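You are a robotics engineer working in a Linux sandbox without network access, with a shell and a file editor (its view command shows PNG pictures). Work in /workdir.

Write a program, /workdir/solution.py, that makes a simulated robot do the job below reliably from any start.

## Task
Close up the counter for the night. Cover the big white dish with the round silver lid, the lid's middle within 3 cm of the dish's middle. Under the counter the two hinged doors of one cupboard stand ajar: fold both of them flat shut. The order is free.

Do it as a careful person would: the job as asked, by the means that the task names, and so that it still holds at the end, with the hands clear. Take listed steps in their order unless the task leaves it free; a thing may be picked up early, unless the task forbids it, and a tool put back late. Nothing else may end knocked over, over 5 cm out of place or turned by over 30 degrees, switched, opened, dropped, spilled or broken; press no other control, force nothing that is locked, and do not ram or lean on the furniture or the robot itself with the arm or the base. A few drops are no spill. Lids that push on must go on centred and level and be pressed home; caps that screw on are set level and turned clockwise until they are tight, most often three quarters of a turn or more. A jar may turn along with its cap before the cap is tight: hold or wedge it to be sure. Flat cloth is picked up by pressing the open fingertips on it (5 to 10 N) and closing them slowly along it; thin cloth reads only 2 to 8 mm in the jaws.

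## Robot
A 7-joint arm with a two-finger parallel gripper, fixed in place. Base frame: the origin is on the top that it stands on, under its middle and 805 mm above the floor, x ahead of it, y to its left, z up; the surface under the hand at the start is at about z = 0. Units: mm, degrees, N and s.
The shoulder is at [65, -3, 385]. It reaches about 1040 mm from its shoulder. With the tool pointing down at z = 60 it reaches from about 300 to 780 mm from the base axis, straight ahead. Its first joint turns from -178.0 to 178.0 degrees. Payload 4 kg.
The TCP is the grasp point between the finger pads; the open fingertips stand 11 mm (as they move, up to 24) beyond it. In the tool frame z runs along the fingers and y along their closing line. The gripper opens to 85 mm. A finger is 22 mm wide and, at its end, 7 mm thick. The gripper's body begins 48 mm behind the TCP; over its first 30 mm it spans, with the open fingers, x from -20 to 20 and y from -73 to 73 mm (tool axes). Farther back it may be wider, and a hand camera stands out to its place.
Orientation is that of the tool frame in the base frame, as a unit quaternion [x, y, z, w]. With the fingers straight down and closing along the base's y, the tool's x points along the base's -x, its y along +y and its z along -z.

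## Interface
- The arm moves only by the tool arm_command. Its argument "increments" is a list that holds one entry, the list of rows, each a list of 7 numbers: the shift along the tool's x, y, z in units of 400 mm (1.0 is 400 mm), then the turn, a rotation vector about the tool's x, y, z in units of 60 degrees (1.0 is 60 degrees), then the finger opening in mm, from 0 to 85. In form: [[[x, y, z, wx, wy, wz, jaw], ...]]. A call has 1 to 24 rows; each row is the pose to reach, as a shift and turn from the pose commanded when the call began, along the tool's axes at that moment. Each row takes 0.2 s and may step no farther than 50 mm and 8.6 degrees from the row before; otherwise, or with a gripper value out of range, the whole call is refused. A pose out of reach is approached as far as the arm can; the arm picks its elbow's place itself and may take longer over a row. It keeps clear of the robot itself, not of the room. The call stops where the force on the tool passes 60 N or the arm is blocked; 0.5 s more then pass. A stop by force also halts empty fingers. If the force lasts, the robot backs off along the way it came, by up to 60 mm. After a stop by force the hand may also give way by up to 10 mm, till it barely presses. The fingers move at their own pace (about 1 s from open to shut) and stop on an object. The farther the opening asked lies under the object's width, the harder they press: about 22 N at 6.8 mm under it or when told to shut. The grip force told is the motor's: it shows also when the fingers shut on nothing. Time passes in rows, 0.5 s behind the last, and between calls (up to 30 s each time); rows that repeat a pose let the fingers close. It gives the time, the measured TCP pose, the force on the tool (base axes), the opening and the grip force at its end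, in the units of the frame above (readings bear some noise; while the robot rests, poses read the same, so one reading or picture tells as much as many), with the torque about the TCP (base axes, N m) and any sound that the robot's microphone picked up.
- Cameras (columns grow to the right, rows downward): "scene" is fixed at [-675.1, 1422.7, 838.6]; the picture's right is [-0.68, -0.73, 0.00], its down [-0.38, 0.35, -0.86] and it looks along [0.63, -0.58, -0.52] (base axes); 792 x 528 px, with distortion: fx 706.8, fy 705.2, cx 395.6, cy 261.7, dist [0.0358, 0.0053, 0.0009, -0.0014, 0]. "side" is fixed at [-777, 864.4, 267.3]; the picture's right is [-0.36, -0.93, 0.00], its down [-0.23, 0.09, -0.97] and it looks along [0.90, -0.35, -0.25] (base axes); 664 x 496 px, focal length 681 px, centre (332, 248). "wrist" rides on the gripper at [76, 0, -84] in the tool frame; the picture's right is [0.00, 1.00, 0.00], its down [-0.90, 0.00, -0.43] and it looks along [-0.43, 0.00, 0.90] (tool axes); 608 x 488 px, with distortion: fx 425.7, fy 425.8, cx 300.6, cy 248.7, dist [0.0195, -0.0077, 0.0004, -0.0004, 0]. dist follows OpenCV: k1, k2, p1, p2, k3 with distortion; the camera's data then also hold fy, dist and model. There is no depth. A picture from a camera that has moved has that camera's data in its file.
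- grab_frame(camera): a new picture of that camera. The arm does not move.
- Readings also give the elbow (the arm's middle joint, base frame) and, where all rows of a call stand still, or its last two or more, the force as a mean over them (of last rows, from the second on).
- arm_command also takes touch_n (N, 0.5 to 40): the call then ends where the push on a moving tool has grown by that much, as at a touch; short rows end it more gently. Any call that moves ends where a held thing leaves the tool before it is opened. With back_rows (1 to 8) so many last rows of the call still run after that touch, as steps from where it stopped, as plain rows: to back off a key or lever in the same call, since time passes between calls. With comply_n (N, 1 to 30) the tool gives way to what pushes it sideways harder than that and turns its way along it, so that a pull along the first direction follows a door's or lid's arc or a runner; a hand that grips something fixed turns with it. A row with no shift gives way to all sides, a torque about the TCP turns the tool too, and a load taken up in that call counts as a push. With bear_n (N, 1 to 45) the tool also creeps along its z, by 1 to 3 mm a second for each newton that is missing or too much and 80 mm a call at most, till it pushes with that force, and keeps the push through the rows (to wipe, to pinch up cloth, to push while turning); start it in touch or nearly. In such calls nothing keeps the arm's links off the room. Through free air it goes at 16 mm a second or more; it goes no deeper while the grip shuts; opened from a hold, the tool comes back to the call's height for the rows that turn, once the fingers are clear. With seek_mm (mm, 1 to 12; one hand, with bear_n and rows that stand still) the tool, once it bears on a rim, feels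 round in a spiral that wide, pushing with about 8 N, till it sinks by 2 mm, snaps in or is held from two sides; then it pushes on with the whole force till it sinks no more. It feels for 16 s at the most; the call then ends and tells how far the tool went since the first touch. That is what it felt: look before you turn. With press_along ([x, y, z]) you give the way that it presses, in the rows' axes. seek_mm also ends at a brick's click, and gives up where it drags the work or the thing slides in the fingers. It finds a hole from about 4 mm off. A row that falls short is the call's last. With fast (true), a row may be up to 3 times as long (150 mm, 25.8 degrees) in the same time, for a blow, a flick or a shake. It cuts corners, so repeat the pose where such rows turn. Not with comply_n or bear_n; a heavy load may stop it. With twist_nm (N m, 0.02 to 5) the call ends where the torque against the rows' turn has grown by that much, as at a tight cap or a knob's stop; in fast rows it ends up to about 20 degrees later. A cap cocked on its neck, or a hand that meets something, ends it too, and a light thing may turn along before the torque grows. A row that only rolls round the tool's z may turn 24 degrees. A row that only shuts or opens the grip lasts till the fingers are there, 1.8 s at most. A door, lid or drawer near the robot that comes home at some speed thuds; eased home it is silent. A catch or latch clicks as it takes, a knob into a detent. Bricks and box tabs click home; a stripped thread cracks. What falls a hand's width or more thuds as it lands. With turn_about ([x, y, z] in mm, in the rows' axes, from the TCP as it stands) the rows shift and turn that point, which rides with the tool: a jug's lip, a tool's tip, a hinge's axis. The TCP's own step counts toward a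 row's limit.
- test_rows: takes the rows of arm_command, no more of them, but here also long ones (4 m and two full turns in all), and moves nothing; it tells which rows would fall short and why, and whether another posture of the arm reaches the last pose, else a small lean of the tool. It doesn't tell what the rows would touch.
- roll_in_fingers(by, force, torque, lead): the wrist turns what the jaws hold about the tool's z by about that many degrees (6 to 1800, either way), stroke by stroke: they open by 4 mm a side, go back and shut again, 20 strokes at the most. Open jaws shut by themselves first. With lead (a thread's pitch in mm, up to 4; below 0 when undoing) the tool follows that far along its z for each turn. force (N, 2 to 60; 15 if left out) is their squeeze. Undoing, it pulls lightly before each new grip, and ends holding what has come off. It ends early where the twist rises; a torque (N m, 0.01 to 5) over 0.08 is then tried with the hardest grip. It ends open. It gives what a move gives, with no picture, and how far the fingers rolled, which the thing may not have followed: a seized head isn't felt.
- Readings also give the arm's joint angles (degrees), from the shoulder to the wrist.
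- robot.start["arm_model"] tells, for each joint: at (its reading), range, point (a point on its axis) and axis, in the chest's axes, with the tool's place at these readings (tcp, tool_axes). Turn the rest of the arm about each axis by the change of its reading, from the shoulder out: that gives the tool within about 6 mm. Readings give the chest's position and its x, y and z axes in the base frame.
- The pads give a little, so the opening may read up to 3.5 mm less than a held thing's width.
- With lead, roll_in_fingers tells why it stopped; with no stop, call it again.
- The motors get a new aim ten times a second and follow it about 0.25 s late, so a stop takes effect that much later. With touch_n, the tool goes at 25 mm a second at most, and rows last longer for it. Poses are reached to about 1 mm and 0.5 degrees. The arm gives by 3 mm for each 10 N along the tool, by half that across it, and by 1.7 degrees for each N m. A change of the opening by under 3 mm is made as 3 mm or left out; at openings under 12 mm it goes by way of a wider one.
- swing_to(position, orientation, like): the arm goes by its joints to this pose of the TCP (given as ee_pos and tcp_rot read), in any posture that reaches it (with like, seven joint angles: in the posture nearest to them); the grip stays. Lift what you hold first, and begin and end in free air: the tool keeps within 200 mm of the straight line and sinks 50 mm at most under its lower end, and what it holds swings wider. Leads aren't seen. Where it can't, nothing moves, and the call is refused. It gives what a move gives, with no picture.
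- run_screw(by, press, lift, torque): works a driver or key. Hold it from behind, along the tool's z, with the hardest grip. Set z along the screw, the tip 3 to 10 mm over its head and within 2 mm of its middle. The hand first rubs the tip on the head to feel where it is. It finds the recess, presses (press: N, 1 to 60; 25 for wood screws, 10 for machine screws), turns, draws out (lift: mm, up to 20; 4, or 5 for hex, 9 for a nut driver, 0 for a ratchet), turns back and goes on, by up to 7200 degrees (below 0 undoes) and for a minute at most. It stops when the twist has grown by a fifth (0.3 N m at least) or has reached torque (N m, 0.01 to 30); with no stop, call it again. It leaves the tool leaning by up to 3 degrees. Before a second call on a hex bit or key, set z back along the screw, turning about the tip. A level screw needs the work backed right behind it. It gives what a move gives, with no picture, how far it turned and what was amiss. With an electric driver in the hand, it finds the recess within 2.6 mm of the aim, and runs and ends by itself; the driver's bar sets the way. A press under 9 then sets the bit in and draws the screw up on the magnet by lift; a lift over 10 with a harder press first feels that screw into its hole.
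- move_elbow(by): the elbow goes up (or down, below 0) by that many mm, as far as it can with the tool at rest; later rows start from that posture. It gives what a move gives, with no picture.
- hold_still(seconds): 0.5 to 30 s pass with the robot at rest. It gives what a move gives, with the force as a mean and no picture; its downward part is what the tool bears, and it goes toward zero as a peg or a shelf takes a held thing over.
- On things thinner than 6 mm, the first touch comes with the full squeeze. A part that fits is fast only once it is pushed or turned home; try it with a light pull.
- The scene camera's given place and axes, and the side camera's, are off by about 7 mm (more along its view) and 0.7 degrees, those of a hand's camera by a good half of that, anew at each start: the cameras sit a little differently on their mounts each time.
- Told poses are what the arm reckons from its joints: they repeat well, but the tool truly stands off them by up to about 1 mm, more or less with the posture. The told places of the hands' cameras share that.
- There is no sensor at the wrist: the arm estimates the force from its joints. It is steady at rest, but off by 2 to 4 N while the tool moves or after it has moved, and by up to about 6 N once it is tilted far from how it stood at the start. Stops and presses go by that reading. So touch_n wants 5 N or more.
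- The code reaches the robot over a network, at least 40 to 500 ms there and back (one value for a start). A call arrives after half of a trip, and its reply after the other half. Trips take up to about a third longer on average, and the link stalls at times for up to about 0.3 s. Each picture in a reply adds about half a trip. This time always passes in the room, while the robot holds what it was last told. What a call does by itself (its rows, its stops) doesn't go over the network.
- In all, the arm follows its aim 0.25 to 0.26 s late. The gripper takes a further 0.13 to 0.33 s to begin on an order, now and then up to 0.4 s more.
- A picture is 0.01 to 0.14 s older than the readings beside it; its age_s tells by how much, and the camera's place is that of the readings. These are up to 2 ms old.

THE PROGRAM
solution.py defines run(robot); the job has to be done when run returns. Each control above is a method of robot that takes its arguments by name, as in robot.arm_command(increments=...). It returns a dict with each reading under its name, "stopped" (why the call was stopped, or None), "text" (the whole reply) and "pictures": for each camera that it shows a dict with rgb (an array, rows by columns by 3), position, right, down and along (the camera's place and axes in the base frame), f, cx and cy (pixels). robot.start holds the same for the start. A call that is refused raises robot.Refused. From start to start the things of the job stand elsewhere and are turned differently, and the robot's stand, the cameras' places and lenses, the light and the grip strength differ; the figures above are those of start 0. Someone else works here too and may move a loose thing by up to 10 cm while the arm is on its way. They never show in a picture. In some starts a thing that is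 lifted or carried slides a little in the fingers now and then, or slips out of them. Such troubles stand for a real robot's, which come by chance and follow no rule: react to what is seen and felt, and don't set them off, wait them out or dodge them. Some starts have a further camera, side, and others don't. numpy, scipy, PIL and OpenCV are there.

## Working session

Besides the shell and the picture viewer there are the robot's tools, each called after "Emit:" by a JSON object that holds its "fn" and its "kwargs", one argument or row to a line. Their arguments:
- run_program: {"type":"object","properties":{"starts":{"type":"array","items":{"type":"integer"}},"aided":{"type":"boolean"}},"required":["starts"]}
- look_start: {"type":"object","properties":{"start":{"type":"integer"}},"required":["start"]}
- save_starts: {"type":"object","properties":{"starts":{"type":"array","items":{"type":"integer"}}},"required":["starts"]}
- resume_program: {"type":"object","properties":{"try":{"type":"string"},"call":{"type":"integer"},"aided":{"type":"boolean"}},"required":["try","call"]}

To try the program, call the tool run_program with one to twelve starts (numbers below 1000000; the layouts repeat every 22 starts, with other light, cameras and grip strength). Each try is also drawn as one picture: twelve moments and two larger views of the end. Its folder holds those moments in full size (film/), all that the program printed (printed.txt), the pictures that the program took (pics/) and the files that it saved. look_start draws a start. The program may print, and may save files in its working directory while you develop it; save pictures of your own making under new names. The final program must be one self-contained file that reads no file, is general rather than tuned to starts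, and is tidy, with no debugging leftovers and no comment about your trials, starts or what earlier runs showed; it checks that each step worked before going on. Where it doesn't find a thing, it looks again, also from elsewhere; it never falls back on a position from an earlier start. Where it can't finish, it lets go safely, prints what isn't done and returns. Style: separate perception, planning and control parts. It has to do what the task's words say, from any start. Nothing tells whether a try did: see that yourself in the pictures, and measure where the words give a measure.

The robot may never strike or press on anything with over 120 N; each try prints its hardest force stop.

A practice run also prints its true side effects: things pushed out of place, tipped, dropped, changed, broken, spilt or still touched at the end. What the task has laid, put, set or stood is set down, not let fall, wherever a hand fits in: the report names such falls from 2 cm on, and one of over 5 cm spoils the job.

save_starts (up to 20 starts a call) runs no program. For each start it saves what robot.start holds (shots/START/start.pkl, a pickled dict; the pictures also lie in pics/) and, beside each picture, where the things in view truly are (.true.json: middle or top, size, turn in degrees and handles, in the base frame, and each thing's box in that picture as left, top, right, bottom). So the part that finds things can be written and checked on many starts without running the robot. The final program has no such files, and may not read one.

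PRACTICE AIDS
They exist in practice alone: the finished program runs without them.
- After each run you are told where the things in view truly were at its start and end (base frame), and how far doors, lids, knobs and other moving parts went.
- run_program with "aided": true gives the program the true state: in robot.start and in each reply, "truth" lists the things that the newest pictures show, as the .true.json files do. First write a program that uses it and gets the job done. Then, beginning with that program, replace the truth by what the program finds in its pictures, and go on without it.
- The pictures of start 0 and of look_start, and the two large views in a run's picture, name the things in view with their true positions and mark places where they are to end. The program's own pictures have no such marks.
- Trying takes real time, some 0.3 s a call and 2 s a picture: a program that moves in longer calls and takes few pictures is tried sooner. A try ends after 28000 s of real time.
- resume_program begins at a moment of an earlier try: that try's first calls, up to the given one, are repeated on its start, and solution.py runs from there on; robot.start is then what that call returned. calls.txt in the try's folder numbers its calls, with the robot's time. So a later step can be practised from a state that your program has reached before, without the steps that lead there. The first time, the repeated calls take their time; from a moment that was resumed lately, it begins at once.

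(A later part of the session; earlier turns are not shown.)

```bash
cd /workdir && sed -n '/look 4/,$p' runs/009_start11/log.txt | cut -c1-200; cat runs/009_start11/printed.txt
```

```text
look 4 scene
    spot_dish ([375.1, -9.5, 0.0], 0.97)
look 5 scene
    spot_lid ([740.0, -15.0, 0.0], 0.95)
call  72.8 [720, 56, 328] F [0, -1, 1] gap 85.3 q [5, 51, -1, 41, 1, 84, 84] el [386, 21, 650]   
look 6 wrist
    measure_lid ([754.7, -26.6, 71.3], 0.3, 90)
call  76.4 [755, -32, 172] F [0, -1, 1] gap 58.4 q [-3, 68, -2, 34, 2, 78, 92] el [448, -26, 546]   
call 9 79.6 [756, -30, 107] F [0, 0, 0] gap 58.4 q [-3, 71, -2, 38, 2, 70, 92] el [458, -26, 520]   
look 7 wrist
    handle_shift [0.5, 0.0]
call 9 82.4 [756, -31, 62] F [0, -1, 0] gap 58.4 q [-3, 75, -2, 37, 2, 68, 92] el [466, -27, 492]   
look 8 wrist
    handle_shift [1.0, 0.5]
call  85.0 [756, -30, 62] F [0, 0, 0] gap 13.7 q [-3, 75, -2, 37, 2, 68, 92] el [466, -27, 492]   
call  86.6 [756, -31, 100] F [0, -2, -1] gap 0.0 q [-3, 72, -2, 37, 2, 71, 92] el [460, -28, 513] stopped in row 5: the held thing left the tool; the commanded pose is   
call  88.6 [756, -31, 100] F [0, -2, -1] gap 30.0 q [-3, 72, -2, 37, 2, 71, 92] el [460, -27, 513]   
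call  90.0 [756, -31, 161] F [0, -1, -1] gap 30.0 q [-3, 68, -2, 35, 2, 77, 92] el [450, -27, 541]   
call  91.0 [756, -31, 180] F [0, -1, 0] gap 30.0 q [-3, 67, -2, 33, 2, 79, 92] el [447, -27, 547]   
call  94.6 [386, 47, 328] F [1, 0, 0] gap 85.3 q [1, 9, -8, 113, 2, 59, 80] el [122, -5, 801]   
look 9 wrist
    spot_dish ([385.1, -24.5, 0.0], 0.97)
    measure_dish [384.7, -24.4, 0.0]
    measure_lid None
look 10 scene
    spot_dish ([374.7, -9.4, 0.0], 0.97)
call  98.7 [736, 40, 329] F [0, -1, -1] gap 85.3 q [2, 54, -4, 34, 3, 88, 85] el [402, 9, 629]   
look 11 wrist
    measure_lid ([760.6, -27.7, 71.5], 0.1, 91)
call  102.2 [757, -31, 172] F [0, -1, 0] gap 56.7 q [-4, 65, -4, 39, 4, 73, 92] el [441, -31, 560]   
call 9 105.4 [760, -32, 107] F [0, 0, 0] gap 56.7 q [-4, 70, -4, 41, 4, 67, 92] el [454, -32, 529]   
look 12 wrist
    handle_shift [0.5, -0.5]
call 9 108.0 [762, -32, 62] F [0, -1, 0] gap 56.7 q [-4, 74, -4, 40, 4, 64, 92] el [464, -34, 498]   
look 13 wrist
    handle_shift [1.0, -0.5]
call  110.6 [762, -32, 63] F [-1, -1, 1] gap 13.7 q [-4, 74, -4, 40, 4, 64, 92] el [464, -34, 499]   
call  112.8 [762, -33, 126] F [0, -1, -4] gap 13.7 q [-4, 70, -5, 39, 5, 70, 92] el [452, -34, 533]   
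call  118.2 [385, -23, 127] F [1, 0, -3] gap 13.7 q [-7, 33, -3, 131, 6, 14, 89] el [286, -33, 738]   
look 14 scene
    spot_dish ([374.7, -9.4, 0.0], 0.94)
look 15 wrist
    handle_shift [0.0, 4.5]
call 7 122.0 [385, -24, 100] F [0, -1, -3] gap 13.7 q [-6, 38, -2, 131, 7, 9, 89] el [315, -34, 718] stopped in row 14: the force on the tool changed by as much as was ask  
call 7 123.1 [385, -24, 100] F [0, -1, -4] gap 13.7 q [-6, 38, -2, 131, 7, 9, 89] el [315, -34, 718] stopped in row 2: the force on the tool changed by as much as was aske  
call  125.1 [385, -24, 100] F [-1, -2, -1] gap 44.7 q [-6, 38, -2, 131, 7, 9, 89] el [315, -34, 718]   
call  126.5 [383, -24, 160] F [0, -1, 0] gap 44.7 q [-9, 28, -6, 130, 6, 21, 89] el [250, -35, 758]   
call  127.4 [383, -24, 180] F [-1, -1, -1] gap 44.7 q [-10, 24, -7, 129, 6, 25, 90] el [229, -35, 769]   
call  129.3 [385, 48, 328] F [0, -1, -2] gap 84.8 q [-2, 9, -12, 113, 2, 59, 80] el [122, -8, 801]   
look 16 wrist
    spot_dish ([384.7, -24.4, 0.0], 0.97)
    measure_dish [385.0, -24.2, 0.0]
    measure_lid ([390.9, -19.9, 98.3], 1.6, 91)
cover_dish: a move was stopped (stopped in row 5: the held thing left the tool; the commanded pose is now the measured one)
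The lid lies 8 mm from the dish's middle, tilted by 2 degrees.
The doors are shut.
The dish is covered.
```

View /workdir/runs/009_start11/film.png

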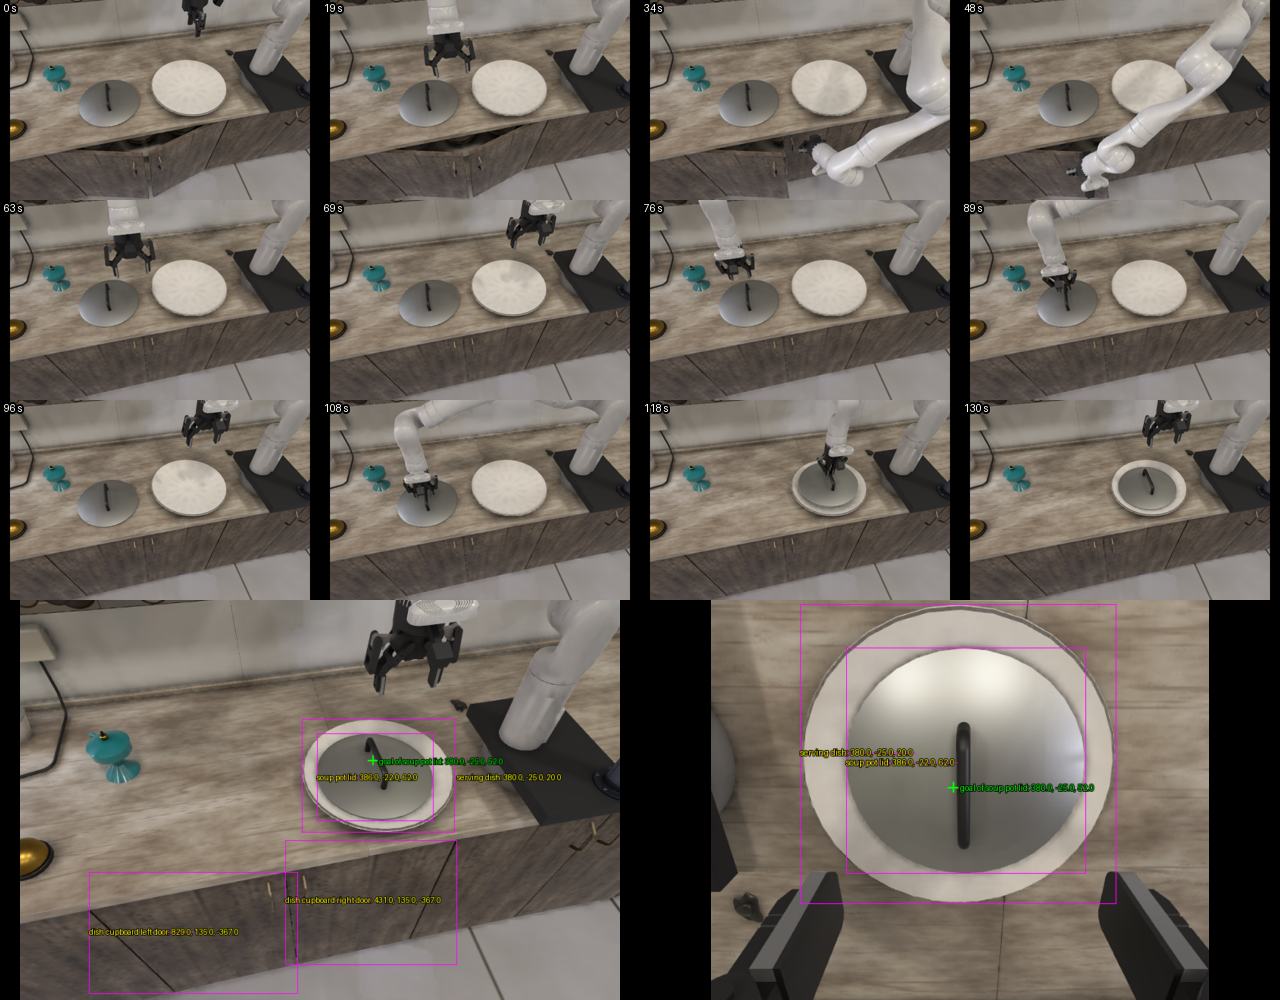

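```bash
cd /workdir && cat > digest.py <<'EOF'
import sys,re,glob
for d in sorted(glob.glob(f'runs/{sys.argv[1]}_start*'),key=lambda s:int(s.split('start')[1])):
    L=open(d+'/log.txt').read().splitlines()
    ev=[]
    for l in L:
        m=re.match(r'call (\d*) ([\d.]+) \[(.*?)\] F \[(.*?)\] gap ([\d.]+) q \[(.*?)\] el \[(.*?)\](.*)',l)
        if m:
            t,_,p,F,gap,q,el,rest=m.groups(); z=p.split(',')[2].strip()
            f=sum(float(x)**2 for x in F.split(','))**.5
            st='!' if 'stopped' in rest else ''; ck='c' if 'click' in rest else ''; th='T' if 'thud' in rest else ''
            if t in('12','20','26','40'): ev.append(f'{t}{st}{ck}{th}')
            elif t=='7': ev.append(f'set{z}{st}{th}')
            elif st or th or ck or 'OOR' in rest: ev.append(f'<{t} z{z} {rest.strip()[:45]}>')
        elif 'handle_shift' in l: ev.append(l.split('handle_shift')[1].strip().replace(' ',''))
        elif 'find_doors' in l: ev.append('D%d'%l.count('(['))
        elif 'None' in l and 'measure_lid' not in l: ev.append(l.strip())
    print(d.split('start')[1],' '.join(ev))
EOF
python3 digest.py 009
```

```text
0 D2 D2 20c 12! 20c 12! D0 [-0.5,-0.5] [0.0,-1.5] [0.0,-1.5] set97! set97!
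2 D2 D2 20c 12! 20c 12! D0 [-1.5,-3.0] [-1.0,-4.0] [-0.5,0.0] set96! set96!
5 D2 D2 20c 12! 20c 12! D0 [1.0,-0.5] [2.5,-0.5] [0.0,-1.5] set96! set96!
6 D2 D2 20c 12! 20c 12! D0 [0.5,0.5] [1.0,1.5] [1.5,-0.5] set96! set96!
7 D2 D2 20c 12! 20c 12! D0 [2.5,-1.0] [3.5,-1.0] [0.0,-1.0] set88!
8 D2 D2 20c 12! 20c 12! D0 [1.0,-2.0] [1.5,-1.5] [0.5,-1.0] set90!
9 D2 D2 20c 12! 20c 12! D0 [1.0,0.5] [2.0,0.0] [0.5,0.5] set89!
11 D2 D2 20c 12! 20c 12! D0 [0.5,0.0] [1.0,0.5] < z100 stopped in row 5: the held thing left the too> [0.5,-0.5] [1.0,-0.5] [0.0,4.5] set100! set100!
13 D2 D2 20c 12! 20c 12! D0 [1.0,-3.0] [1.0,-3.0] [0.5,1.0] set90!
15 D2 D2 20c 12! 20c 12! D0 [0.0,0.5] [0.5,1.0] [0.5,1.5] set96! set96!
16 D2 D2 20c 12! 20c 12! D0 [0.5,-0.5] [1.5,0.0] [0.0,0.5] set90!
17 D2 D2 20c 12! 20c 12! D0 [2.0,0.5] [3.0,0.5] [0.0,0.0] set89!
```

```bash
cd /workdir && for s in 0 5 6 7 15 16; do echo "== $s"; grep -B7 -A3 "^call 7" runs/009_start$s/log.txt | grep "^call" | cut -c1-150; done
```

```text
== 0
call  74.7 [622, 576, 63] F [-1, 2, 2] gap 13.5 q [42, 78, -13, 35, 16, 48, 84] el [368, 273, 473]   
call  76.9 [622, 576, 127] F [0, 0, -1] gap 13.5 q [42, 73, -14, 35, 15, 53, 85] el [362, 266, 509]   
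call  82.3 [355, 318, 125] F [-1, 2, -2] gap 13.5 q [51, 37, 4, 129, 20, -6, 68] el [224, 192, 721]   
call 7 86.2 [356, 318, 97] F [0, 0, 0] gap 13.5 q [52, 42, 7, 129, 20, -11, 68] el [236, 219, 698] stopped in row 14: the force on the tool changed by
call 7 87.4 [356, 318, 97] F [0, 1, 0] gap 13.5 q [52, 42, 7, 129, 20, -11, 68] el [236, 219, 698] stopped in row 3: the force on the tool changed by 
call  89.6 [356, 318, 97] F [-1, 0, 1] gap 45.1 q [52, 42, 7, 129, 20, -11, 68] el [236, 219, 698]   
call  91.0 [341, 302, 153] F [0, 1, 1] gap 45.1 q [50, 31, 3, 132, 21, -3, 67] el [205, 162, 745]   
call  91.9 [341, 304, 180] F [0, 0, 1] gap 45.1 q [46, 26, -1, 131, 22, 3, 67] el [193, 133, 761]   
== 5
call  93.0 [748, -30, 62] F [1, -2, 1] gap 13.5 q [-3, 74, -2, 41, 2, 66, 92] el [463, -28, 503]   
call  95.5 [748, -30, 125] F [-1, -1, -4] gap 13.5 q [-3, 69, -2, 40, 2, 71, 92] el [452, -27, 536]   
call  101.3 [376, -22, 126] F [1, -1, -2] gap 13.5 q [-7, 33, -3, 130, 6, 16, 89] el [289, -32, 737]   
call 7 106.4 [377, -22, 96] F [0, -1, -3] gap 13.5 q [-6, 38, -2, 131, 6, 11, 89] el [320, -33, 714] stopped in row 15: the force on the tool changed 
call 7 107.9 [377, -22, 96] F [-1, 0, -2] gap 13.5 q [-6, 38, -2, 131, 6, 11, 88] el [320, -33, 714] stopped in row 3: the force on the tool changed b
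call  110.5 [377, -22, 96] F [-1, 0, 0] gap 44.7 q [-6, 38, -2, 131, 6, 11, 88] el [320, -33, 714]   
call  112.2 [377, -22, 156] F [-1, -1, -2] gap 44.7 q [-8, 28, -5, 129, 6, 23, 89] el [256, -34, 756]   
call  113.3 [376, -22, 180] F [0, 0, 0] gap 44.7 q [-9, 24, -6, 128, 5, 28, 90] el [231, -34, 768]   
== 6
call  91.6 [798, -27, 63] F [0, 0, 2] gap 13.5 q [-3, 75, -4, 38, 5, 59, 90] el [466, -28, 493]   
call  94.2 [798, -27, 125] F [1, -1, -2] gap 13.5 q [-3, 70, -4, 37, 5, 64, 90] el [455, -28, 526]   
call  100.0 [427, -22, 127] F [-1, -1, -1] gap 13.5 q [-5, 34, -2, 129, 9, 9, 84] el [293, -27, 734]   
call 7 105.6 [428, -21, 96] F [0, -1, -1] gap 13.5 q [-3, 39, 0, 130, 10, 3, 83] el [324, -20, 712] stopped in row 15: the force on the tool changed b
call 7 107.2 [428, -22, 96] F [-1, -2, -3] gap 13.5 q [-4, 39, 0, 130, 10, 3, 83] el [324, -22, 712] stopped in row 3: the force on the tool changed b
call  109.5 [427, -22, 96] F [0, 0, 0] gap 44.7 q [-4, 39, 0, 130, 10, 3, 83] el [324, -22, 712]   
call  111.6 [419, -22, 156] F [-2, -2, 1] gap 44.7 q [-7, 29, -4, 130, 10, 13, 84] el [259, -28, 754]   
call  112.8 [419, -21, 180] F [-1, 0, 0] gap 44.7 q [-8, 25, -6, 129, 9, 18, 84] el [233, -30, 767]   
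== 7
call  77.0 [750, -31, 62] F [-1, 0, 0] gap 13.5 q [-4, 74, -4, 40, 4, 66, 92] el [463, -33, 501]   
call  79.2 [749, -31, 124] F [-1, 0, -4] gap 13.5 q [-4, 69, -4, 40, 4, 71, 92] el [452, -33, 535]   
call  84.7 [380, -26, 124] F [-2, -1, -2] gap 13.5 q [-8, 34, -4, 130, 8, 16, 87] el [290, -39, 735]   
call 7 89.0 [380, -26, 88] F [-2, 0, -3] gap 13.5 q [-7, 40, -3, 131, 9, 10, 86] el [327, -38, 708] stopped in row 17: the force on the tool changed b
call  91.1 [380, -26, 88] F [-2, 0, 0] gap 44.7 q [-7, 40, -3, 131, 9, 10, 86] el [327, -38, 708]   
call  92.7 [380, -26, 149] F [-2, -1, -2] gap 44.7 q [-10, 30, -6, 129, 8, 21, 87] el [264, -41, 750]   
call  93.7 [380, -26, 180] F [-1, 0, -1] gap 44.7 q [-12, 25, -8, 128, 7, 28, 88] el [232, -41, 767]   
== 15
call  87.0 [750, -29, 63] F [0, -1, 1] gap 13.4 q [-4, 74, -4, 40, 4, 66, 91] el [464, -30, 499]   
call  89.2 [751, -29, 126] F [0, -1, -4] gap 13.4 q [-4, 70, -4, 39, 4, 72, 92] el [453, -30, 533]   
call  94.7 [379, -23, 126] F [1, 0, -3] gap 13.4 q [-7, 33, -3, 130, 7, 17, 88] el [289, -32, 736]   
call 7 98.7 [379, -23, 96] F [1, 0, -3] gap 13.4 q [-6, 38, -2, 130, 8, 11, 86] el [320, -32, 714] stopped in row 15: the force on the tool changed by
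call 7 99.9 [380, -23, 96] F [0, 1, -3] gap 13.4 q [-6, 38, -2, 130, 8, 11, 86] el [320, -32, 714] stopped in row 2: the force on the tool changed by 
call  102.0 [379, -22, 96] F [0, 0, -1] gap 44.8 q [-6, 39, -2, 130, 8, 11, 86] el [320, -31, 714]   
call  103.7 [380, -23, 156] F [1, 1, -1] gap 44.8 q [-8, 28, -6, 129, 7, 23, 87] el [257, -35, 755]   
call  104.5 [380, -22, 180] F [1, 1, -1] gap 44.8 q [-9, 25, -7, 127, 6, 28, 88] el [233, -34, 767]   
== 16
call  86.7 [751, -32, 62] F [-1, 0, -2] gap 13.6 q [-3, 75, -2, 39, 2, 67, 92] el [465, -28, 497]   
call  89.2 [751, -32, 125] F [0, 0, -5] gap 13.6 q [-3, 70, -2, 38, 2, 72, 92] el [454, -28, 531]   
call  94.8 [381, -23, 125] F [0, -1, -4] gap 13.6 q [-5, 34, -2, 130, 4, 17, 90] el [292, -27, 735]   
call 7 100.2 [382, -23, 90] F [0, 0, -3] gap 13.6 q [-5, 40, -1, 130, 5, 10, 89] el [328, -30, 708] stopped in row 17: the force on the tool changed b
call  102.5 [382, -23, 90] F [0, 0, 0] gap 44.9 q [-5, 40, -1, 130, 5, 11, 89] el [327, -30, 708]   
call  104.5 [382, -22, 149] F [0, 0, -1] gap 44.9 q [-7, 30, -4, 128, 5, 22, 89] el [266, -30, 751]   
call  105.9 [382, -22, 180] F [1, 1, -2] gap 44.9 q [-8, 25, -5, 127, 4, 28, 90] el [234, -29, 767]   
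```

Emit:
{"fn": "run_program", "kwargs": {
  "starts": [18,19,21,22,23,25,26,27,34,36,43,46]
}}

```text
start 18: the program ran to its end; ended at 134 s after 59 calls; force stops 0; side effects: none; picture: runs/010_start18/film.png
truly, at the start (base frame, mm): soup pot lid middle [750.0, -30.0, 34.0], turned 90.0 degrees; serving dish middle [380.0, -25.0, 20.0], turned 79.0 degrees; dish cupboard right door middle [426.0, 186.0, -367.0], turned to 15.0 degrees (shut 0.0, open 100.0); dish cupboard left door middle [834.0, 187.0, -367.0], turned to 15.0 degrees (shut 0.0, open 100.0)
truly, at the end (base frame, mm): soup pot lid middle [377.0, -23.0, 62.0], turned 31.0 degrees; serving dish middle [380.0, -25.0, 20.0], turned 79.0 degrees; dish cupboard right door middle [431.0, 135.0, -367.0], turned to -0.0 degrees (shut 0.0, open 100.0); dish cupboard left door middle [829.0, 135.0, -367.0], turned to -0.0 degrees (shut 0.0, open 100.0)
truly, parts that move: dish cupboard right door turns from 0 (shut) to 100 (open) degrees: 15 at the start, -0 to 15 on the way, -0 at the end; dish cupboard left door turns from 0 (shut) to 100 (open) degrees: 15 at the start, -0 to 15 on the way, -0 at the end; order bell knob slides from 0 (shut) to 6 (open) mm: -0 at the start, -0 to -0 on the way, -0 at the end
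cover_dish: the handle is no longer where it was seen
The lid lies 4 mm from the dish's middle, tilted by 1 degrees.
The doors are shut.
The dish is covered.

start 19: the program ran to its end; ended at 108 s after 41 calls; force stops 0; side effects: none; picture: runs/010_start19/film.png
truly, at the start (base frame, mm): soup pot lid middle [800.0, -30.0, 34.0], turned 90.0 degrees; serving dish middle [430.0, -25.0, 20.0], turned 79.0 degrees; dish cupboard right door middle [476.0, 186.0, -367.0], turned to 15.0 degrees (shut 0.0, open 100.0); dish cupboard left door middle [884.0, 187.0, -367.0], turned to 15.0 degrees (shut 0.0, open 100.0)
truly, at the end (base frame, mm): soup pot lid middle [434.0, -25.0, 61.0], turned 90.0 degrees; serving dish middle [430.0, -25.0, 20.0], turned 79.0 degrees; dish cupboard right door middle [481.0, 135.0, -367.0], turned to -0.0 degrees (shut 0.0, open 100.0); dish cupboard left door middle [879.0, 135.0, -367.0], turned to -0.0 degrees (shut 0.0, open 100.0)
truly, parts that move: dish cupboard right door turns from 0 (shut) to 100 (open) degrees: 15 at the start, -0 to 15 on the way, -0 at the end; dish cupboard left door turns from 0 (shut) to 100 (open) degrees: 15 at the start, -0 to 15 on the way, -0 at the end; order bell knob slides from 0 (shut) to 6 (open) mm: -0 at the start, -0 to -0 on the way, -0 at the end
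The lid lies 4 mm from the dish's middle, tilted by 1 degrees.
The doors are shut.
The dish is covered.

start 21: the program ran to its end; ended at 130 s after 54 calls; force stops 0; side effects: none; picture: runs/010_start21/film.png
truly, at the start (base frame, mm): soup pot lid middle [509.0, -552.0, 34.0], turned 45.0 degrees; serving dish middle [251.0, -286.0, 20.0], turned 34.0 degrees; dish cupboard right door middle [433.0, -170.0, -367.0], turned to 15.0 degrees (shut 0.0, open 100.0); dish cupboard left door middle [721.0, -458.0, -367.0], turned to 15.0 degrees (shut 0.0, open 100.0)
truly, at the end (base frame, mm): soup pot lid middle [253.0, -285.0, 61.0], turned 45.0 degrees; serving dish middle [251.0, -286.0, 20.0], turned 34.0 degrees; dish cupboard right door middle [400.0, -209.0, -367.0], turned to -0.0 degrees (shut 0.0, open 100.0); dish cupboard left door middle [682.0, -491.0, -367.0], turned to -0.0 degrees (shut 0.0, open 100.0)
truly, parts that move: dish cupboard right door turns from 0 (shut) to 100 (open) degrees: 15 at the start, -0 to 15 on the way, -0 at the end; dish cupboard left door turns from 0 (shut) to 100 (open) degrees: 15 at the start, -0 to 15 on the way, -0 at the end; order bell knob slides from 0 (shut) to 6 (open) mm: -0 at the start, -0 to -0 on the way, -0 at the end
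cover_dish: a move was stopped (stopped in row 8: the held thing left the tool; the commanded pose is now the measured one)
The lid lies 2 mm from the dish's middle, tilted by 1 degrees.
The doors are shut.
The dish is covered.

start 22: the program ran to its end; ended at 95 s after 40 calls; force stops 0; side effects: none; picture: runs/010_start22/film.png
truly, at the start (base frame, mm): soup pot lid middle [622.0, 580.0, 34.0], turned 135.0 degrees; serving dish middle [357.0, 322.0, 20.0], turned 124.0 degrees; dish cupboard right door middle [240.0, 504.0, -367.0], turned to 15.0 degrees (shut 0.0, open 100.0); dish cupboard left door middle [529.0, 792.0, -367.0], turned to 15.0 degrees (shut 0.0, open 100.0)
truly, at the end (base frame, mm): soup pot lid middle [358.0, 326.0, 61.0], turned 136.0 degrees; serving dish middle [357.0, 322.0, 20.0], turned 124.0 degrees; dish cupboard right door middle [280.0, 471.0, -367.0], turned to -0.0 degrees (shut 0.0, open 100.0); dish cupboard left door middle [562.0, 753.0, -367.0], turned to 0.0 degrees (shut 0.0, open 100.0)
truly, parts that move: dish cupboard right door turns from 0 (shut) to 100 (open) degrees: 15 at the start, -0 to 15 on the way, -0 at the end; dish cupboard left door turns from 0 (shut) to 100 (open) degrees: 15 at the start, 0 to 15 on the way, 0 at the end; order bell knob slides from 0 (shut) to 6 (open) mm: -0 at the start, -0 to -0 on the way, -0 at the end
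The lid lies 4 mm from the dish's middle, tilted by 1 degrees.
The doors are shut.
The dish is covered.

start 23: the program ran to its end; ended at 106 s after 40 calls; force stops 0; side effects: none; picture: runs/010_start23/film.png
truly, at the start (base frame, mm): soup pot lid middle [800.0, -30.0, 34.0], turned 90.0 degrees; serving dish middle [430.0, -25.0, 20.0], turned 79.0 degrees; dish cupboard right door middle [476.0, 186.0, -367.0], turned to 15.0 degrees (shut 0.0, open 100.0); dish cupboard left door middle [884.0, 187.0, -367.0], turned to 15.0 degrees (shut 0.0, open 100.0)
truly, at the end (base frame, mm): soup pot lid middle [429.0, -25.0, 61.0], turned 90.0 degrees; serving dish middle [430.0, -25.0, 20.0], turned 79.0 degrees; dish cupboard right door middle [481.0, 135.0, -367.0], turned to -0.0 degrees (shut 0.0, open 100.0); dish cupboard left door middle [879.0, 135.0, -367.0], turned to -0.0 degrees (shut 0.0, open 100.0)
truly, parts that move: dish cupboard right door turns from 0 (shut) to 100 (open) degrees: 15 at the start, -0 to 15 on the way, -0 at the end; dish cupboard left door turns from 0 (shut) to 100 (open) degrees: 15 at the start, -0 to 15 on the way, -0 at the end; order bell knob slides from 0 (shut) to 6 (open) mm: -0 at the start, -0 to -0 on the way, -0 at the end
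The lid lies 0 mm from the dish's middle, tilted by 1 degrees.
The doors are shut.
The dish is covered.

start 25: the program ran to its end; ended at 110 s after 40 calls; force stops 0; side effects: none; picture: runs/010_start25/film.png
truly, at the start (base frame, mm): soup pot lid middle [800.0, 20.0, 34.0], turned 90.0 degrees; serving dish middle [430.0, 25.0, 20.0], turned 79.0 degrees; dish cupboard right door middle [476.0, 236.0, -367.0], turned to 15.0 degrees (shut 0.0, open 100.0); dish cupboard left door middle [884.0, 237.0, -367.0], turned to 15.0 degrees (shut 0.0, open 100.0)
truly, at the end (base frame, mm): soup pot lid middle [430.0, 27.0, 61.0], turned 90.0 degrees; serving dish middle [430.0, 25.0, 20.0], turned 79.0 degrees; dish cupboard right door middle [481.0, 185.0, -367.0], turned to -0.0 degrees (shut 0.0, open 100.0); dish cupboard left door middle [879.0, 185.0, -367.0], turned to -0.0 degrees (shut 0.0, open 100.0)
truly, parts that move: dish cupboard right door turns from 0 (shut) to 100 (open) degrees: 15 at the start, -0 to 15 on the way, -0 at the end; dish cupboard left door turns from 0 (shut) to 100 (open) degrees: 15 at the start, -0 to 15 on the way, -0 at the end; order bell knob slides from 0 (shut) to 6 (open) mm: -0 at the start, -0 to -0 on the way, -0 at the end
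The lid lies 1 mm from the dish's middle, tilted by 1 degrees.
The doors are shut.
The dish is covered.

start 26: the program ran to its end; ended at 100 s after 40 calls; force stops 0; side effects: none; picture: runs/010_start26/film.png
truly, at the start (base frame, mm): soup pot lid middle [750.0, -30.0, 34.0], turned 90.0 degrees; serving dish middle [380.0, -25.0, 20.0], turned 79.0 degrees; dish cupboard right door middle [426.0, 186.0, -367.0], turned to 15.0 degrees (shut 0.0, open 100.0); dish cupboard left door middle [834.0, 186.0, -367.0], turned to 15.0 degrees (shut 0.0, open 100.0)
truly, at the end (base frame, mm): soup pot lid middle [383.0, -25.0, 61.0], turned 90.0 degrees; serving dish middle [380.0, -25.0, 20.0], turned 79.0 degrees; dish cupboard right door middle [431.0, 135.0, -367.0], turned to -0.0 degrees (shut 0.0, open 100.0); dish cupboard left door middle [829.0, 135.0, -367.0], turned to -0.0 degrees (shut 0.0, open 100.0)
truly, parts that move: dish cupboard right door turns from 0 (shut) to 100 (open) degrees: 15 at the start, -0 to 15 on the way, -0 at the end; dish cupboard left door turns from 0 (shut) to 100 (open) degrees: 15 at the start, -0 to 15 on the way, -0 at the end; order bell knob slides from 0 (shut) to 6 (open) mm: -0 at the start, -0 to -0 on the way, -0 at the end
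The lid lies 4 mm from the dish's middle, tilted by 0 degrees.
The doors are shut.
The dish is covered.

start 27: the program ran to its end; ended at 130 s after 50 calls; force stops 0; side effects: none; picture: runs/010_start27/film.png
truly, at the start (base frame, mm): soup pot lid middle [750.0, -30.0, 34.0], turned 90.0 degrees; serving dish middle [380.0, -25.0, 20.0], turned 79.0 degrees; dish cupboard right door middle [426.0, 186.0, -367.0], turned to 15.0 degrees (shut 0.0, open 100.0); dish cupboard left door middle [834.0, 187.0, -367.0], turned to 15.0 degrees (shut 0.0, open 100.0)
truly, at the end (base frame, mm): soup pot lid middle [379.0, -23.0, 61.0], turned 91.0 degrees; serving dish middle [380.0, -25.0, 20.0], turned 79.0 degrees; dish cupboard right door middle [431.0, 135.0, -367.0], turned to -0.0 degrees (shut 0.0, open 100.0); dish cupboard left door middle [829.0, 135.0, -367.0], turned to -0.0 degrees (shut 0.0, open 100.0)
truly, parts that move: dish cupboard right door turns from 0 (shut) to 100 (open) degrees: 15 at the start, -0 to 15 on the way, -0 at the end; dish cupboard left door turns from 0 (shut) to 100 (open) degrees: 15 at the start, -0 to 15 on the way, -0 at the end; order bell knob slides from 0 (shut) to 6 (open) mm: -0 at the start, -0 to -0 on the way, -0 at the end
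cover_dish: the handle is no longer where it was seen
The lid lies 2 mm from the dish's middle, tilted by 1 degrees.
The doors are shut.
The dish is covered.

start 34: the program ran to its end; ended at 114 s after 44 calls; force stops 0; side effects: none; picture: runs/010_start34/film.png
truly, at the start (base frame, mm): soup pot lid middle [850.0, -30.0, 34.0], turned 90.0 degrees; serving dish middle [480.0, -25.0, 20.0], turned 79.0 degrees; dish cupboard right door middle [526.0, 186.0, -367.0], turned to 15.0 degrees (shut 0.0, open 100.0); dish cupboard left door middle [934.0, 186.0, -367.0], turned to 15.0 degrees (shut 0.0, open 100.0)
truly, at the end (base frame, mm): soup pot lid middle [485.0, -23.0, 61.0], turned 90.0 degrees; serving dish middle [480.0, -25.0, 20.0], turned 79.0 degrees; dish cupboard right door middle [531.0, 135.0, -367.0], turned to -0.0 degrees (shut 0.0, open 100.0); dish cupboard left door middle [929.0, 135.0, -367.0], turned to -0.0 degrees (shut 0.0, open 100.0)
truly, parts that move: dish cupboard right door turns from 0 (shut) to 100 (open) degrees: 15 at the start, -0 to 15 on the way, -0 at the end; dish cupboard left door turns from 0 (shut) to 100 (open) degrees: 15 at the start, 0 to 15 on the way, -0 at the end; order bell knob slides from 0 (shut) to 6 (open) mm: -0 at the start, -0 to -0 on the way, -0 at the end
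The lid lies 5 mm from the dish's middle, tilted by 2 degrees.
The doors are shut.
The dish is covered.

start 36: the program ran to its end; ended at 109 s after 41 calls; force stops 0; side effects: none; picture: runs/010_start36/film.png
truly, at the start (base frame, mm): soup pot lid middle [509.0, -552.0, 34.0], turned 45.0 degrees; serving dish middle [251.0, -286.0, 20.0], turned 34.0 degrees; dish cupboard right door middle [433.0, -170.0, -367.0], turned to 15.0 degrees (shut 0.0, open 100.0); dish cupboard left door middle [721.0, -458.0, -367.0], turned to 15.0 degrees (shut 0.0, open 100.0)
truly, at the end (base frame, mm): soup pot lid middle [251.0, -283.0, 61.0], turned 45.0 degrees; serving dish middle [251.0, -286.0, 20.0], turned 34.0 degrees; dish cupboard right door middle [400.0, -209.0, -367.0], turned to -0.0 degrees (shut 0.0, open 100.0); dish cupboard left door middle [682.0, -491.0, -367.0], turned to -0.0 degrees (shut 0.0, open 100.0)
truly, parts that move: dish cupboard right door turns from 0 (shut) to 100 (open) degrees: 15 at the start, -0 to 15 on the way, -0 at the end; dish cupboard left door turns from 0 (shut) to 100 (open) degrees: 15 at the start, -0 to 15 on the way, -0 at the end; order bell knob slides from 0 (shut) to 6 (open) mm: -0 at the start, -0 to -0 on the way, -0 at the end
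The lid lies 4 mm from the dish's middle, tilted by 1 degrees.
The doors are shut.
The dish is covered.

start 43: the program ran to its end; ended at 122 s after 54 calls; force stops 0; side effects: none; picture: runs/010_start43/film.png
truly, at the start (base frame, mm): soup pot lid middle [509.0, -552.0, 34.0], turned 45.0 degrees; serving dish middle [251.0, -286.0, 20.0], turned 34.0 degrees; dish cupboard right door middle [433.0, -170.0, -367.0], turned to 15.0 degrees (shut 0.0, open 100.0); dish cupboard left door middle [721.0, -458.0, -367.0], turned to 15.0 degrees (shut 0.0, open 100.0)
truly, at the end (base frame, mm): soup pot lid middle [250.0, -285.0, 61.0], turned 45.0 degrees; serving dish middle [251.0, -286.0, 20.0], turned 34.0 degrees; dish cupboard right door middle [400.0, -209.0, -367.0], turned to -0.0 degrees (shut 0.0, open 100.0); dish cupboard left door middle [682.0, -491.0, -367.0], turned to -0.0 degrees (shut 0.0, open 100.0)
truly, parts that move: dish cupboard right door turns from 0 (shut) to 100 (open) degrees: 15 at the start, 0 to 15 on the way, -0 at the end; dish cupboard left door turns from 0 (shut) to 100 (open) degrees: 15 at the start, -0 to 15 on the way, -0 at the end; order bell knob slides from 0 (shut) to 6 (open) mm: -0 at the start, -0 to -0 on the way, -0 at the end
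cover_dish: a move was stopped (stopped in row 8: the held thing left the tool; the commanded pose is now the measured one)
The lid lies 2 mm from the dish's middle, tilted by 1 degrees.
The doors are shut.
The dish is covered.

start 46: the program ran to its end; ended at 100 s after 44 calls; force stops 0; side effects: none; picture: runs/010_start46/film.png
truly, at the start (base frame, mm): soup pot lid middle [622.0, 580.0, 34.0], turned 135.0 degrees; serving dish middle [357.0, 322.0, 20.0], turned 124.0 degrees; dish cupboard right door middle [240.0, 504.0, -367.0], turned to 15.0 degrees (shut 0.0, open 100.0); dish cupboard left door middle [529.0, 792.0, -367.0], turned to 15.0 degrees (shut 0.0, open 100.0)
truly, at the end (base frame, mm): soup pot lid middle [355.0, 320.0, 61.0], turned 135.0 degrees; serving dish middle [357.0, 322.0, 20.0], turned 124.0 degrees; dish cupboard right door middle [280.0, 471.0, -367.0], turned to -0.0 degrees (shut 0.0, open 100.0); dish cupboard left door middle [562.0, 753.0, -367.0], turned to -0.0 degrees (shut 0.0, open 100.0)
truly, parts that move: dish cupboard right door turns from 0 (shut) to 100 (open) degrees: 15 at the start, -0 to 15 on the way, -0 at the end; dish cupboard left door turns from 0 (shut) to 100 (open) degrees: 15 at the start, -0 to 15 on the way, -0 at the end; order bell knob slides from 0 (shut) to 6 (open) mm: -0 at the start, -0 to -0 on the way, -0 at the end
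The lid lies 3 mm from the dish's middle, tilted by 2 degrees.
The doors are shut.
The dish is covered.
```

```bash
cd /workdir && python3 digest.py 010; for s in 18 21 27; do echo "== $s"; sed -n '/spot_lid/,$p' runs/010_start$s/log.txt | cut -c1-135 | head -52; done
```

```text
18 measure_edge None measure_edge None D1 measure_edge None D2 20c 12! 20c 12! D0 None [0.0,-0.5] [1.0,0.0] [0.5,-1.5] set90!
19 D2 D2 20c 12! 20c 12! D0 [0.0,-1.0] [1.0,-1.5] [-0.5,2.5] set90!
21 D2 D2 20c 12! 20c 12! D0 [0.0,0.0] [1.0,0.0] < z121 stopped in row 8: the held thing left the too> [0.5,0.0] [1.5,0.0] [0.5,0.5] set92!
22 D2 D2 20c 12! 20c 12! D0 [-0.5,-2.5] [0.5,-3.5] [-0.5,1.0] set92!
23 D2 D2 20c 12! 20c 12! D0 [-0.5,0.5] [-0.5,1.5] [0.5,-0.5] set91!
25 D2 D2 20c 12! 20c 12! D0 [0.5,-1.5] [1.0,-0.5] [0.0,-3.0] set90!
26 D2 D2 20c 12! 20c 12! D0 [1.0,1.0] [1.5,1.5] [0.0,4.5] set88!
27 D2 D2 20c 12! 20c 12! D0 None [1.5,-0.5] [2.5,-0.5] [0.5,-1.0] set89!
34 measure_edge None measure_edge None D2 D2 20c 12! 20c 12! D0 [-0.5,-3.5] [-0.5,-3.5] [0.0,2.0] set91!
36 D2 D2 20c 12! 20c 12! D0 [2.0,-0.5] [2.0,-0.5] [0.0,-1.0] set90!
43 D2 D2 20c 12! 20c 12! D0 [2.5,0.0] [3.5,-0.5] < z126 stopped in row 8: the held thing left the too> [3.0,-0.5] [3.5,-1.0] [0.0,-2.0] set90!
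46 measure_edge None D1 measure_edge None D2 20c 12! 20c 12! D0 [0.0,0.0] [0.5,-1.0] [0.0,-1.0] set92!
== 18
    spot_lid ([770.0, -5.0, 0.0], 0.92)
call  80.4 [739, 67, 323] F [1, 0, 0] gap 85.1 q [5, 54, -4, 37, 4, 84, 83] el [399, 23, 633]   
call  81.3 [739, 67, 328] F [1, 0, -1] gap 85.1 q [5, 53, -4, 37, 4, 84, 83] el [395, 23, 638]   
look 8 wrist
    measure_lid ([749.1, -28.0, 64.6], 0.4, 90)
call  84.7 [750, -29, 172] F [1, 0, 0] gap 58.4 q [-4, 66, -4, 38, 4, 76, 92] el [444, -31, 555]   
call 9 88.0 [750, -29, 106] F [2, 1, 1] gap 58.4 q [-4, 70, -4, 41, 4, 69, 91] el [455, -32, 527]   
look 9 wrist
    handle_shift None
call  89.8 [750, -29, 166] F [1, 2, 0] gap 58.4 q [-4, 66, -5, 38, 4, 75, 91] el [444, -32, 554]   
call  90.6 [749, -29, 179] F [1, 1, 0] gap 58.4 q [-4, 66, -5, 37, 4, 77, 91] el [442, -31, 559]   
call  94.3 [379, 51, 329] F [2, 0, -2] gap 85.1 q [1, 8, -9, 114, 2, 58, 79] el [115, -4, 802]   
look 10 wrist
    spot_dish ([378.2, -22.0, 0.0], 0.97)
    measure_dish [378.5, -22.1, 0.0]
    measure_lid None
look 11 scene
    spot_dish ([408.5, 2.9, 0.0], 0.96)
call  98.7 [728, 44, 326] F [1, 0, -1] gap 85.1 q [3, 53, -5, 38, 4, 85, 84] el [395, 10, 639]   
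look 12 wrist
    measure_lid ([785.7, -83.3, 64.2], 0.5, 91)
call  101.3 [745, -7, 325] F [2, 0, 0] gap 85.1 q [-2, 52, -5, 42, 5, 79, 88] el [389, -16, 647]   
look 13 wrist
    measure_lid ([785.9, -83.1, 64.5], 0.4, 91)
call  104.2 [775, -83, 172] F [1, 0, -1] gap 55.2 q [-8, 66, -5, 39, 5, 70, 96] el [439, -61, 558]   
call 9 107.5 [781, -84, 106] F [1, -1, -1] gap 55.2 q [-8, 72, -5, 38, 6, 65, 95] el [454, -61, 518]   
look 14 wrist
    handle_shift [0.0, -0.5]
call 9 110.3 [786, -84, 62] F [1, 2, 0] gap 55.2 q [-8, 76, -5, 37, 6, 61, 95] el [463, -62, 490]   
look 15 wrist
    handle_shift [1.0, 0.0]
call  113.0 [786, -84, 63] F [0, 2, 1] gap 13.6 q [-8, 76, -5, 37, 6, 61, 95] el [462, -63, 490]   
call  115.3 [786, -84, 126] F [0, 0, -2] gap 13.6 q [-8, 71, -6, 36, 6, 67, 95] el [452, -62, 524]   
call  120.8 [411, -26, 127] F [2, 0, -3] gap 13.6 q [11, 34, 14, 128, -9, 16, 44] el [296, 39, 731]   
call  121.9 [378, -22, 125] F [0, -1, -2] gap 13.6 q [12, 33, 14, 134, -11, 12, 41] el [288, 43, 736]   
look 16 scene
    spot_dish ([408.5, 2.9, 0.0], 0.93)
look 17 wrist
    handle_shift [0.5, -1.5]
call 7 126.5 [378, -23, 90] F [1, 0, -2] gap 13.6 q [9, 40, 10, 134, -11, 5, 41] el [327, 37, 708] stopped in row 17: the force on the 
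call  128.6 [378, -22, 90] F [1, 0, 0] gap 45.6 q [9, 40, 10, 134, -12, 5, 41] el [326, 37, 708]   
call  130.0 [375, -16, 150] F [1, 1, 0] gap 45.6 q [16, 29, 17, 133, -9, 17, 39] el [259, 50, 752]   
call  131.1 [375, -16, 180] F [2, 0, -1] gap 45.6 q [18, 24, 20, 132, -6, 24, 37] el [225, 49, 769]   
call  133.8 [378, 50, 329] F [1, 0, 1] gap 85.1 q [15, 7, 7, 114, -1, 58, 82] el [113, 9, 802]   
look 18 wrist
    spot_dish ([378.5, -22.1, 0.0], 0.97)
    measure_dish [378.8, -22.3, 0.0]
    measure_lid ([375.1, -20.1, 89.8], 0.6, 31)
== 21
    spot_lid ([510.0, -545.0, 0.0], 0.94)
call  74.6 [541, -470, 325] F [1, 0, 0] gap 85.2 q [-44, 52, 2, 41, 0, 82, 90] el [295, -231, 646]   
look 6 wrist
    measure_lid ([511.1, -548.5, 65.9], 0.2, 45)
call  77.8 [509, -548, 173] F [1, 0, -1] gap 57.4 q [-51, 67, 1, 35, -1, 76, 96] el [302, -303, 548]   
call 9 81.1 [509, -548, 107] F [1, -1, 0] gap 57.4 q [-51, 72, 1, 36, -1, 70, 96] el [310, -312, 515]   
look 7 wrist
    handle_shift [0.0, 0.0]
call 9 83.8 [510, -550, 62] F [1, -1, 1] gap 57.4 q [-51, 76, 1, 36, -1, 66, 96] el [315, -319, 487]   
look 8 wrist
    handle_shift [1.0, 0.0]
call  86.4 [510, -550, 63] F [1, -1, 1] gap 13.6 q [-51, 76, 1, 36, -1, 66, 96] el [315, -319, 487]   
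call  88.3 [511, -550, 121] F [0, -1, 0] gap 0.0 q [-50, 71, 3, 35, -3, 71, 97] el [312, -309, 520] stopped in row 8: the held thing le
call  90.4 [511, -550, 121] F [0, 1, -1] gap 30.1 q [-50, 72, 3, 35, -3, 72, 97] el [313, -309, 518]   
call  91.8 [509, -548, 181] F [0, 0, 0] gap 30.1 q [-50, 68, 3, 32, -3, 78, 97] el [306, -302, 546]   
call  95.4 [304, -232, 327] F [0, -1, 0] gap 85.2 q [-44, 9, 0, 112, 0, 58, 89] el [104, -49, 800]   
look 9 wrist
    spot_dish ([252.7, -283.7, 0.0], 0.98)
    measure_dish [253.0, -283.6, 0.0]
    measure_lid None
look 10 scene
    spot_dish ([258.0, -278.6, 0.0], 0.98)
call  99.6 [542, -477, 324] F [0, 0, -1] gap 84.9 q [-44, 52, 2, 40, -1, 82, 90] el [295, -235, 642]   
look 11 wrist
    measure_lid ([511.9, -548.8, 66.2], 0.2, 45)
call  102.8 [508, -547, 173] F [1, 0, 0] gap 57.4 q [-50, 68, 1, 34, -1, 76, 96] el [303, -304, 545]   
call 9 106.0 [510, -549, 106] F [0, 0, 0] gap 56.7 q [-50, 72, 1, 36, -1, 70, 96] el [310, -313, 514]   
look 12 wrist
    handle_shift [0.5, 0.0]
call 9 108.7 [512, -550, 63] F [1, 0, 0] gap 57.4 q [-50, 76, 1, 35, -1, 67, 96] el [316, -319, 486]   
look 13 wrist
    handle_shift [1.5, 0.0]
call  111.4 [512, -550, 63] F [1, 0, 0] gap 13.6 q [-50, 76, 1, 35, -1, 67, 96] el [316, -319, 486]   
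call  113.7 [511, -551, 126] F [0, -1, -4] gap 13.6 q [-51, 71, 1, 34, -1, 72, 96] el [309, -311, 520]   
call  119.1 [255, -284, 126] F [1, -1, -3] gap 13.6 q [-57, 34, -1, 128, 1, 16, 100] el [185, -199, 734]   
look 14 scene
    spot_dish ([253.0, -278.6, 0.0], 0.9)
look 15 wrist
    handle_shift [0.5, 0.5]
call 7 123.4 [254, -283, 92] F [0, -1, -2] gap 13.6 q [-57, 40, -1, 129, 1, 10, 100] el [203, -227, 709] stopped in row 16: the force o
call  125.4 [254, -283, 92] F [0, -1, 0] gap 45.0 q [-57, 40, -1, 129, 2, 10, 100] el [203, -227, 709]   
call  127.0 [253, -282, 153] F [1, 0, -1] gap 45.0 q [-57, 30, -2, 127, 2, 21, 99] el [167, -177, 751]   
call  127.9 [253, -282, 180] F [1, 0, 0] gap 45.0 q [-58, 25, -2, 126, 2, 27, 99] el [151, -155, 765]   
call  129.9 [303, -231, 328] F [1, -1, 0] gap 84.9 q [-48, 9, -5, 112, 1, 59, 88] el [100, -53, 800]   
look 16 wrist
    spot_dish ([253.0, -283.6, 0.0], 0.98)
    measure_dish [252.9, -283.5, 0.0]
    measure_lid ([254.2, -283.2, 92.7], 1.0, 45)
== 27
    spot_lid ([725.0, -55.0, 0.0], 0.9)
call  77.1 [715, 17, 328] F [0, -1, 0] gap 84.8 q [1, 52, -2, 39, 2, 87, 87] el [392, 0, 643]   
look 6 wrist
    measure_lid ([748.9, -32.7, 65.0], 0.3, 90)
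call  80.8 [750, -34, 173] F [0, -1, 2] gap 58.0 q [-4, 66, -3, 38, 2, 76, 92] el [443, -30, 556]   
call 9 84.2 [750, -34, 107] F [1, 0, 0] gap 58.0 q [-4, 71, -3, 40, 3, 70, 92] el [455, -32, 525]   
look 7 wrist
    handle_shift None
call  86.2 [749, -34, 167] F [0, 0, 0] gap 58.0 q [-4, 67, -3, 38, 3, 76, 92] el [445, -31, 552]   
call  87.2 [749, -34, 179] F [-1, -1, 0] gap 58.0 q [-4, 66, -3, 36, 3, 78, 92] el [443, -31, 556]   
call  90.8 [378, 46, 328] F [0, -1, 0] gap 84.8 q [2, 7, -7, 114, 2, 58, 80] el [114, -3, 802]   
look 8 wrist
    spot_dish ([378.3, -28.3, 0.0], 0.98)
    measure_dish [378.5, -28.1, 0.0]
    measure_lid None
look 9 scene
    spot_dish ([353.5, -38.1, 0.0], 0.98)
call  95.6 [729, 38, 326] F [0, 0, 0] gap 84.8 q [2, 53, -3, 37, 3, 86, 85] el [397, 9, 637]   
look 10 wrist
    measure_lid ([731.4, 13.7, 65.3], 0.3, 91)
call  99.3 [732, 13, 172] F [1, 0, 1] gap 58.0 q [0, 62, -4, 46, 3, 71, 88] el [433, -8, 580]   
call 9 102.8 [732, 12, 107] F [0, -1, 0] gap 58.0 q [0, 67, -4, 48, 4, 64, 88] el [447, -8, 550]   
look 11 wrist
    handle_shift [1.5, -0.5]
call 9 105.9 [732, 12, 62] F [1, -1, 2] gap 58.0 q [0, 71, -4, 48, 4, 61, 88] el [457, -6, 524]   
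look 12 wrist
    handle_shift [2.5, -0.5]
call  108.9 [732, 12, 62] F [1, -1, 2] gap 13.7 q [0, 71, -4, 48, 4, 61, 88] el [457, -6, 524]   
call  111.3 [732, 12, 125] F [0, 0, -2] gap 13.7 q [0, 66, -2, 48, 3, 67, 88] el [443, -4, 559]   
call  116.8 [379, -28, 128] F [-1, 0, -2] gap 13.7 q [-7, 33, -3, 130, 7, 17, 89] el [287, -34, 737]   
look 13 scene
    spot_dish ([358.5, -38.1, 0.0], 0.68)
look 14 wrist
    handle_shift [0.5, -1.0]
call 7 122.0 [379, -28, 89] F [-1, -1, -1] gap 13.7 q [-6, 40, -2, 131, 8, 10, 88] el [326, -34, 709] stopped in row 17: the force on t
call  124.4 [379, -28, 89] F [0, 0, 1] gap 44.8 q [-6, 40, -2, 131, 8, 10, 88] el [326, -33, 709]   
call  126.2 [378, -27, 150] F [0, -1, -1] gap 44.8 q [-8, 29, -5, 129, 7, 22, 88] el [263, -36, 751]   
call  127.2 [379, -28, 180] F [-1, -1, -1] gap 44.8 q [-10, 25, -6, 128, 6, 28, 89] el [233, -35, 767]   
call  129.5 [379, 44, 329] F [0, -2, -1] gap 84.8 q [-3, 8, -11, 114, 2, 59, 80] el [115, -8, 802]   
look 15 wrist
    spot_dish ([378.5, -28.1, 0.0], 0.98)
    measure_dish [378.5, -28.3, 0.0]
    measure_lid ([377.6, -26.8, 92.6], 0.9, 91)
```

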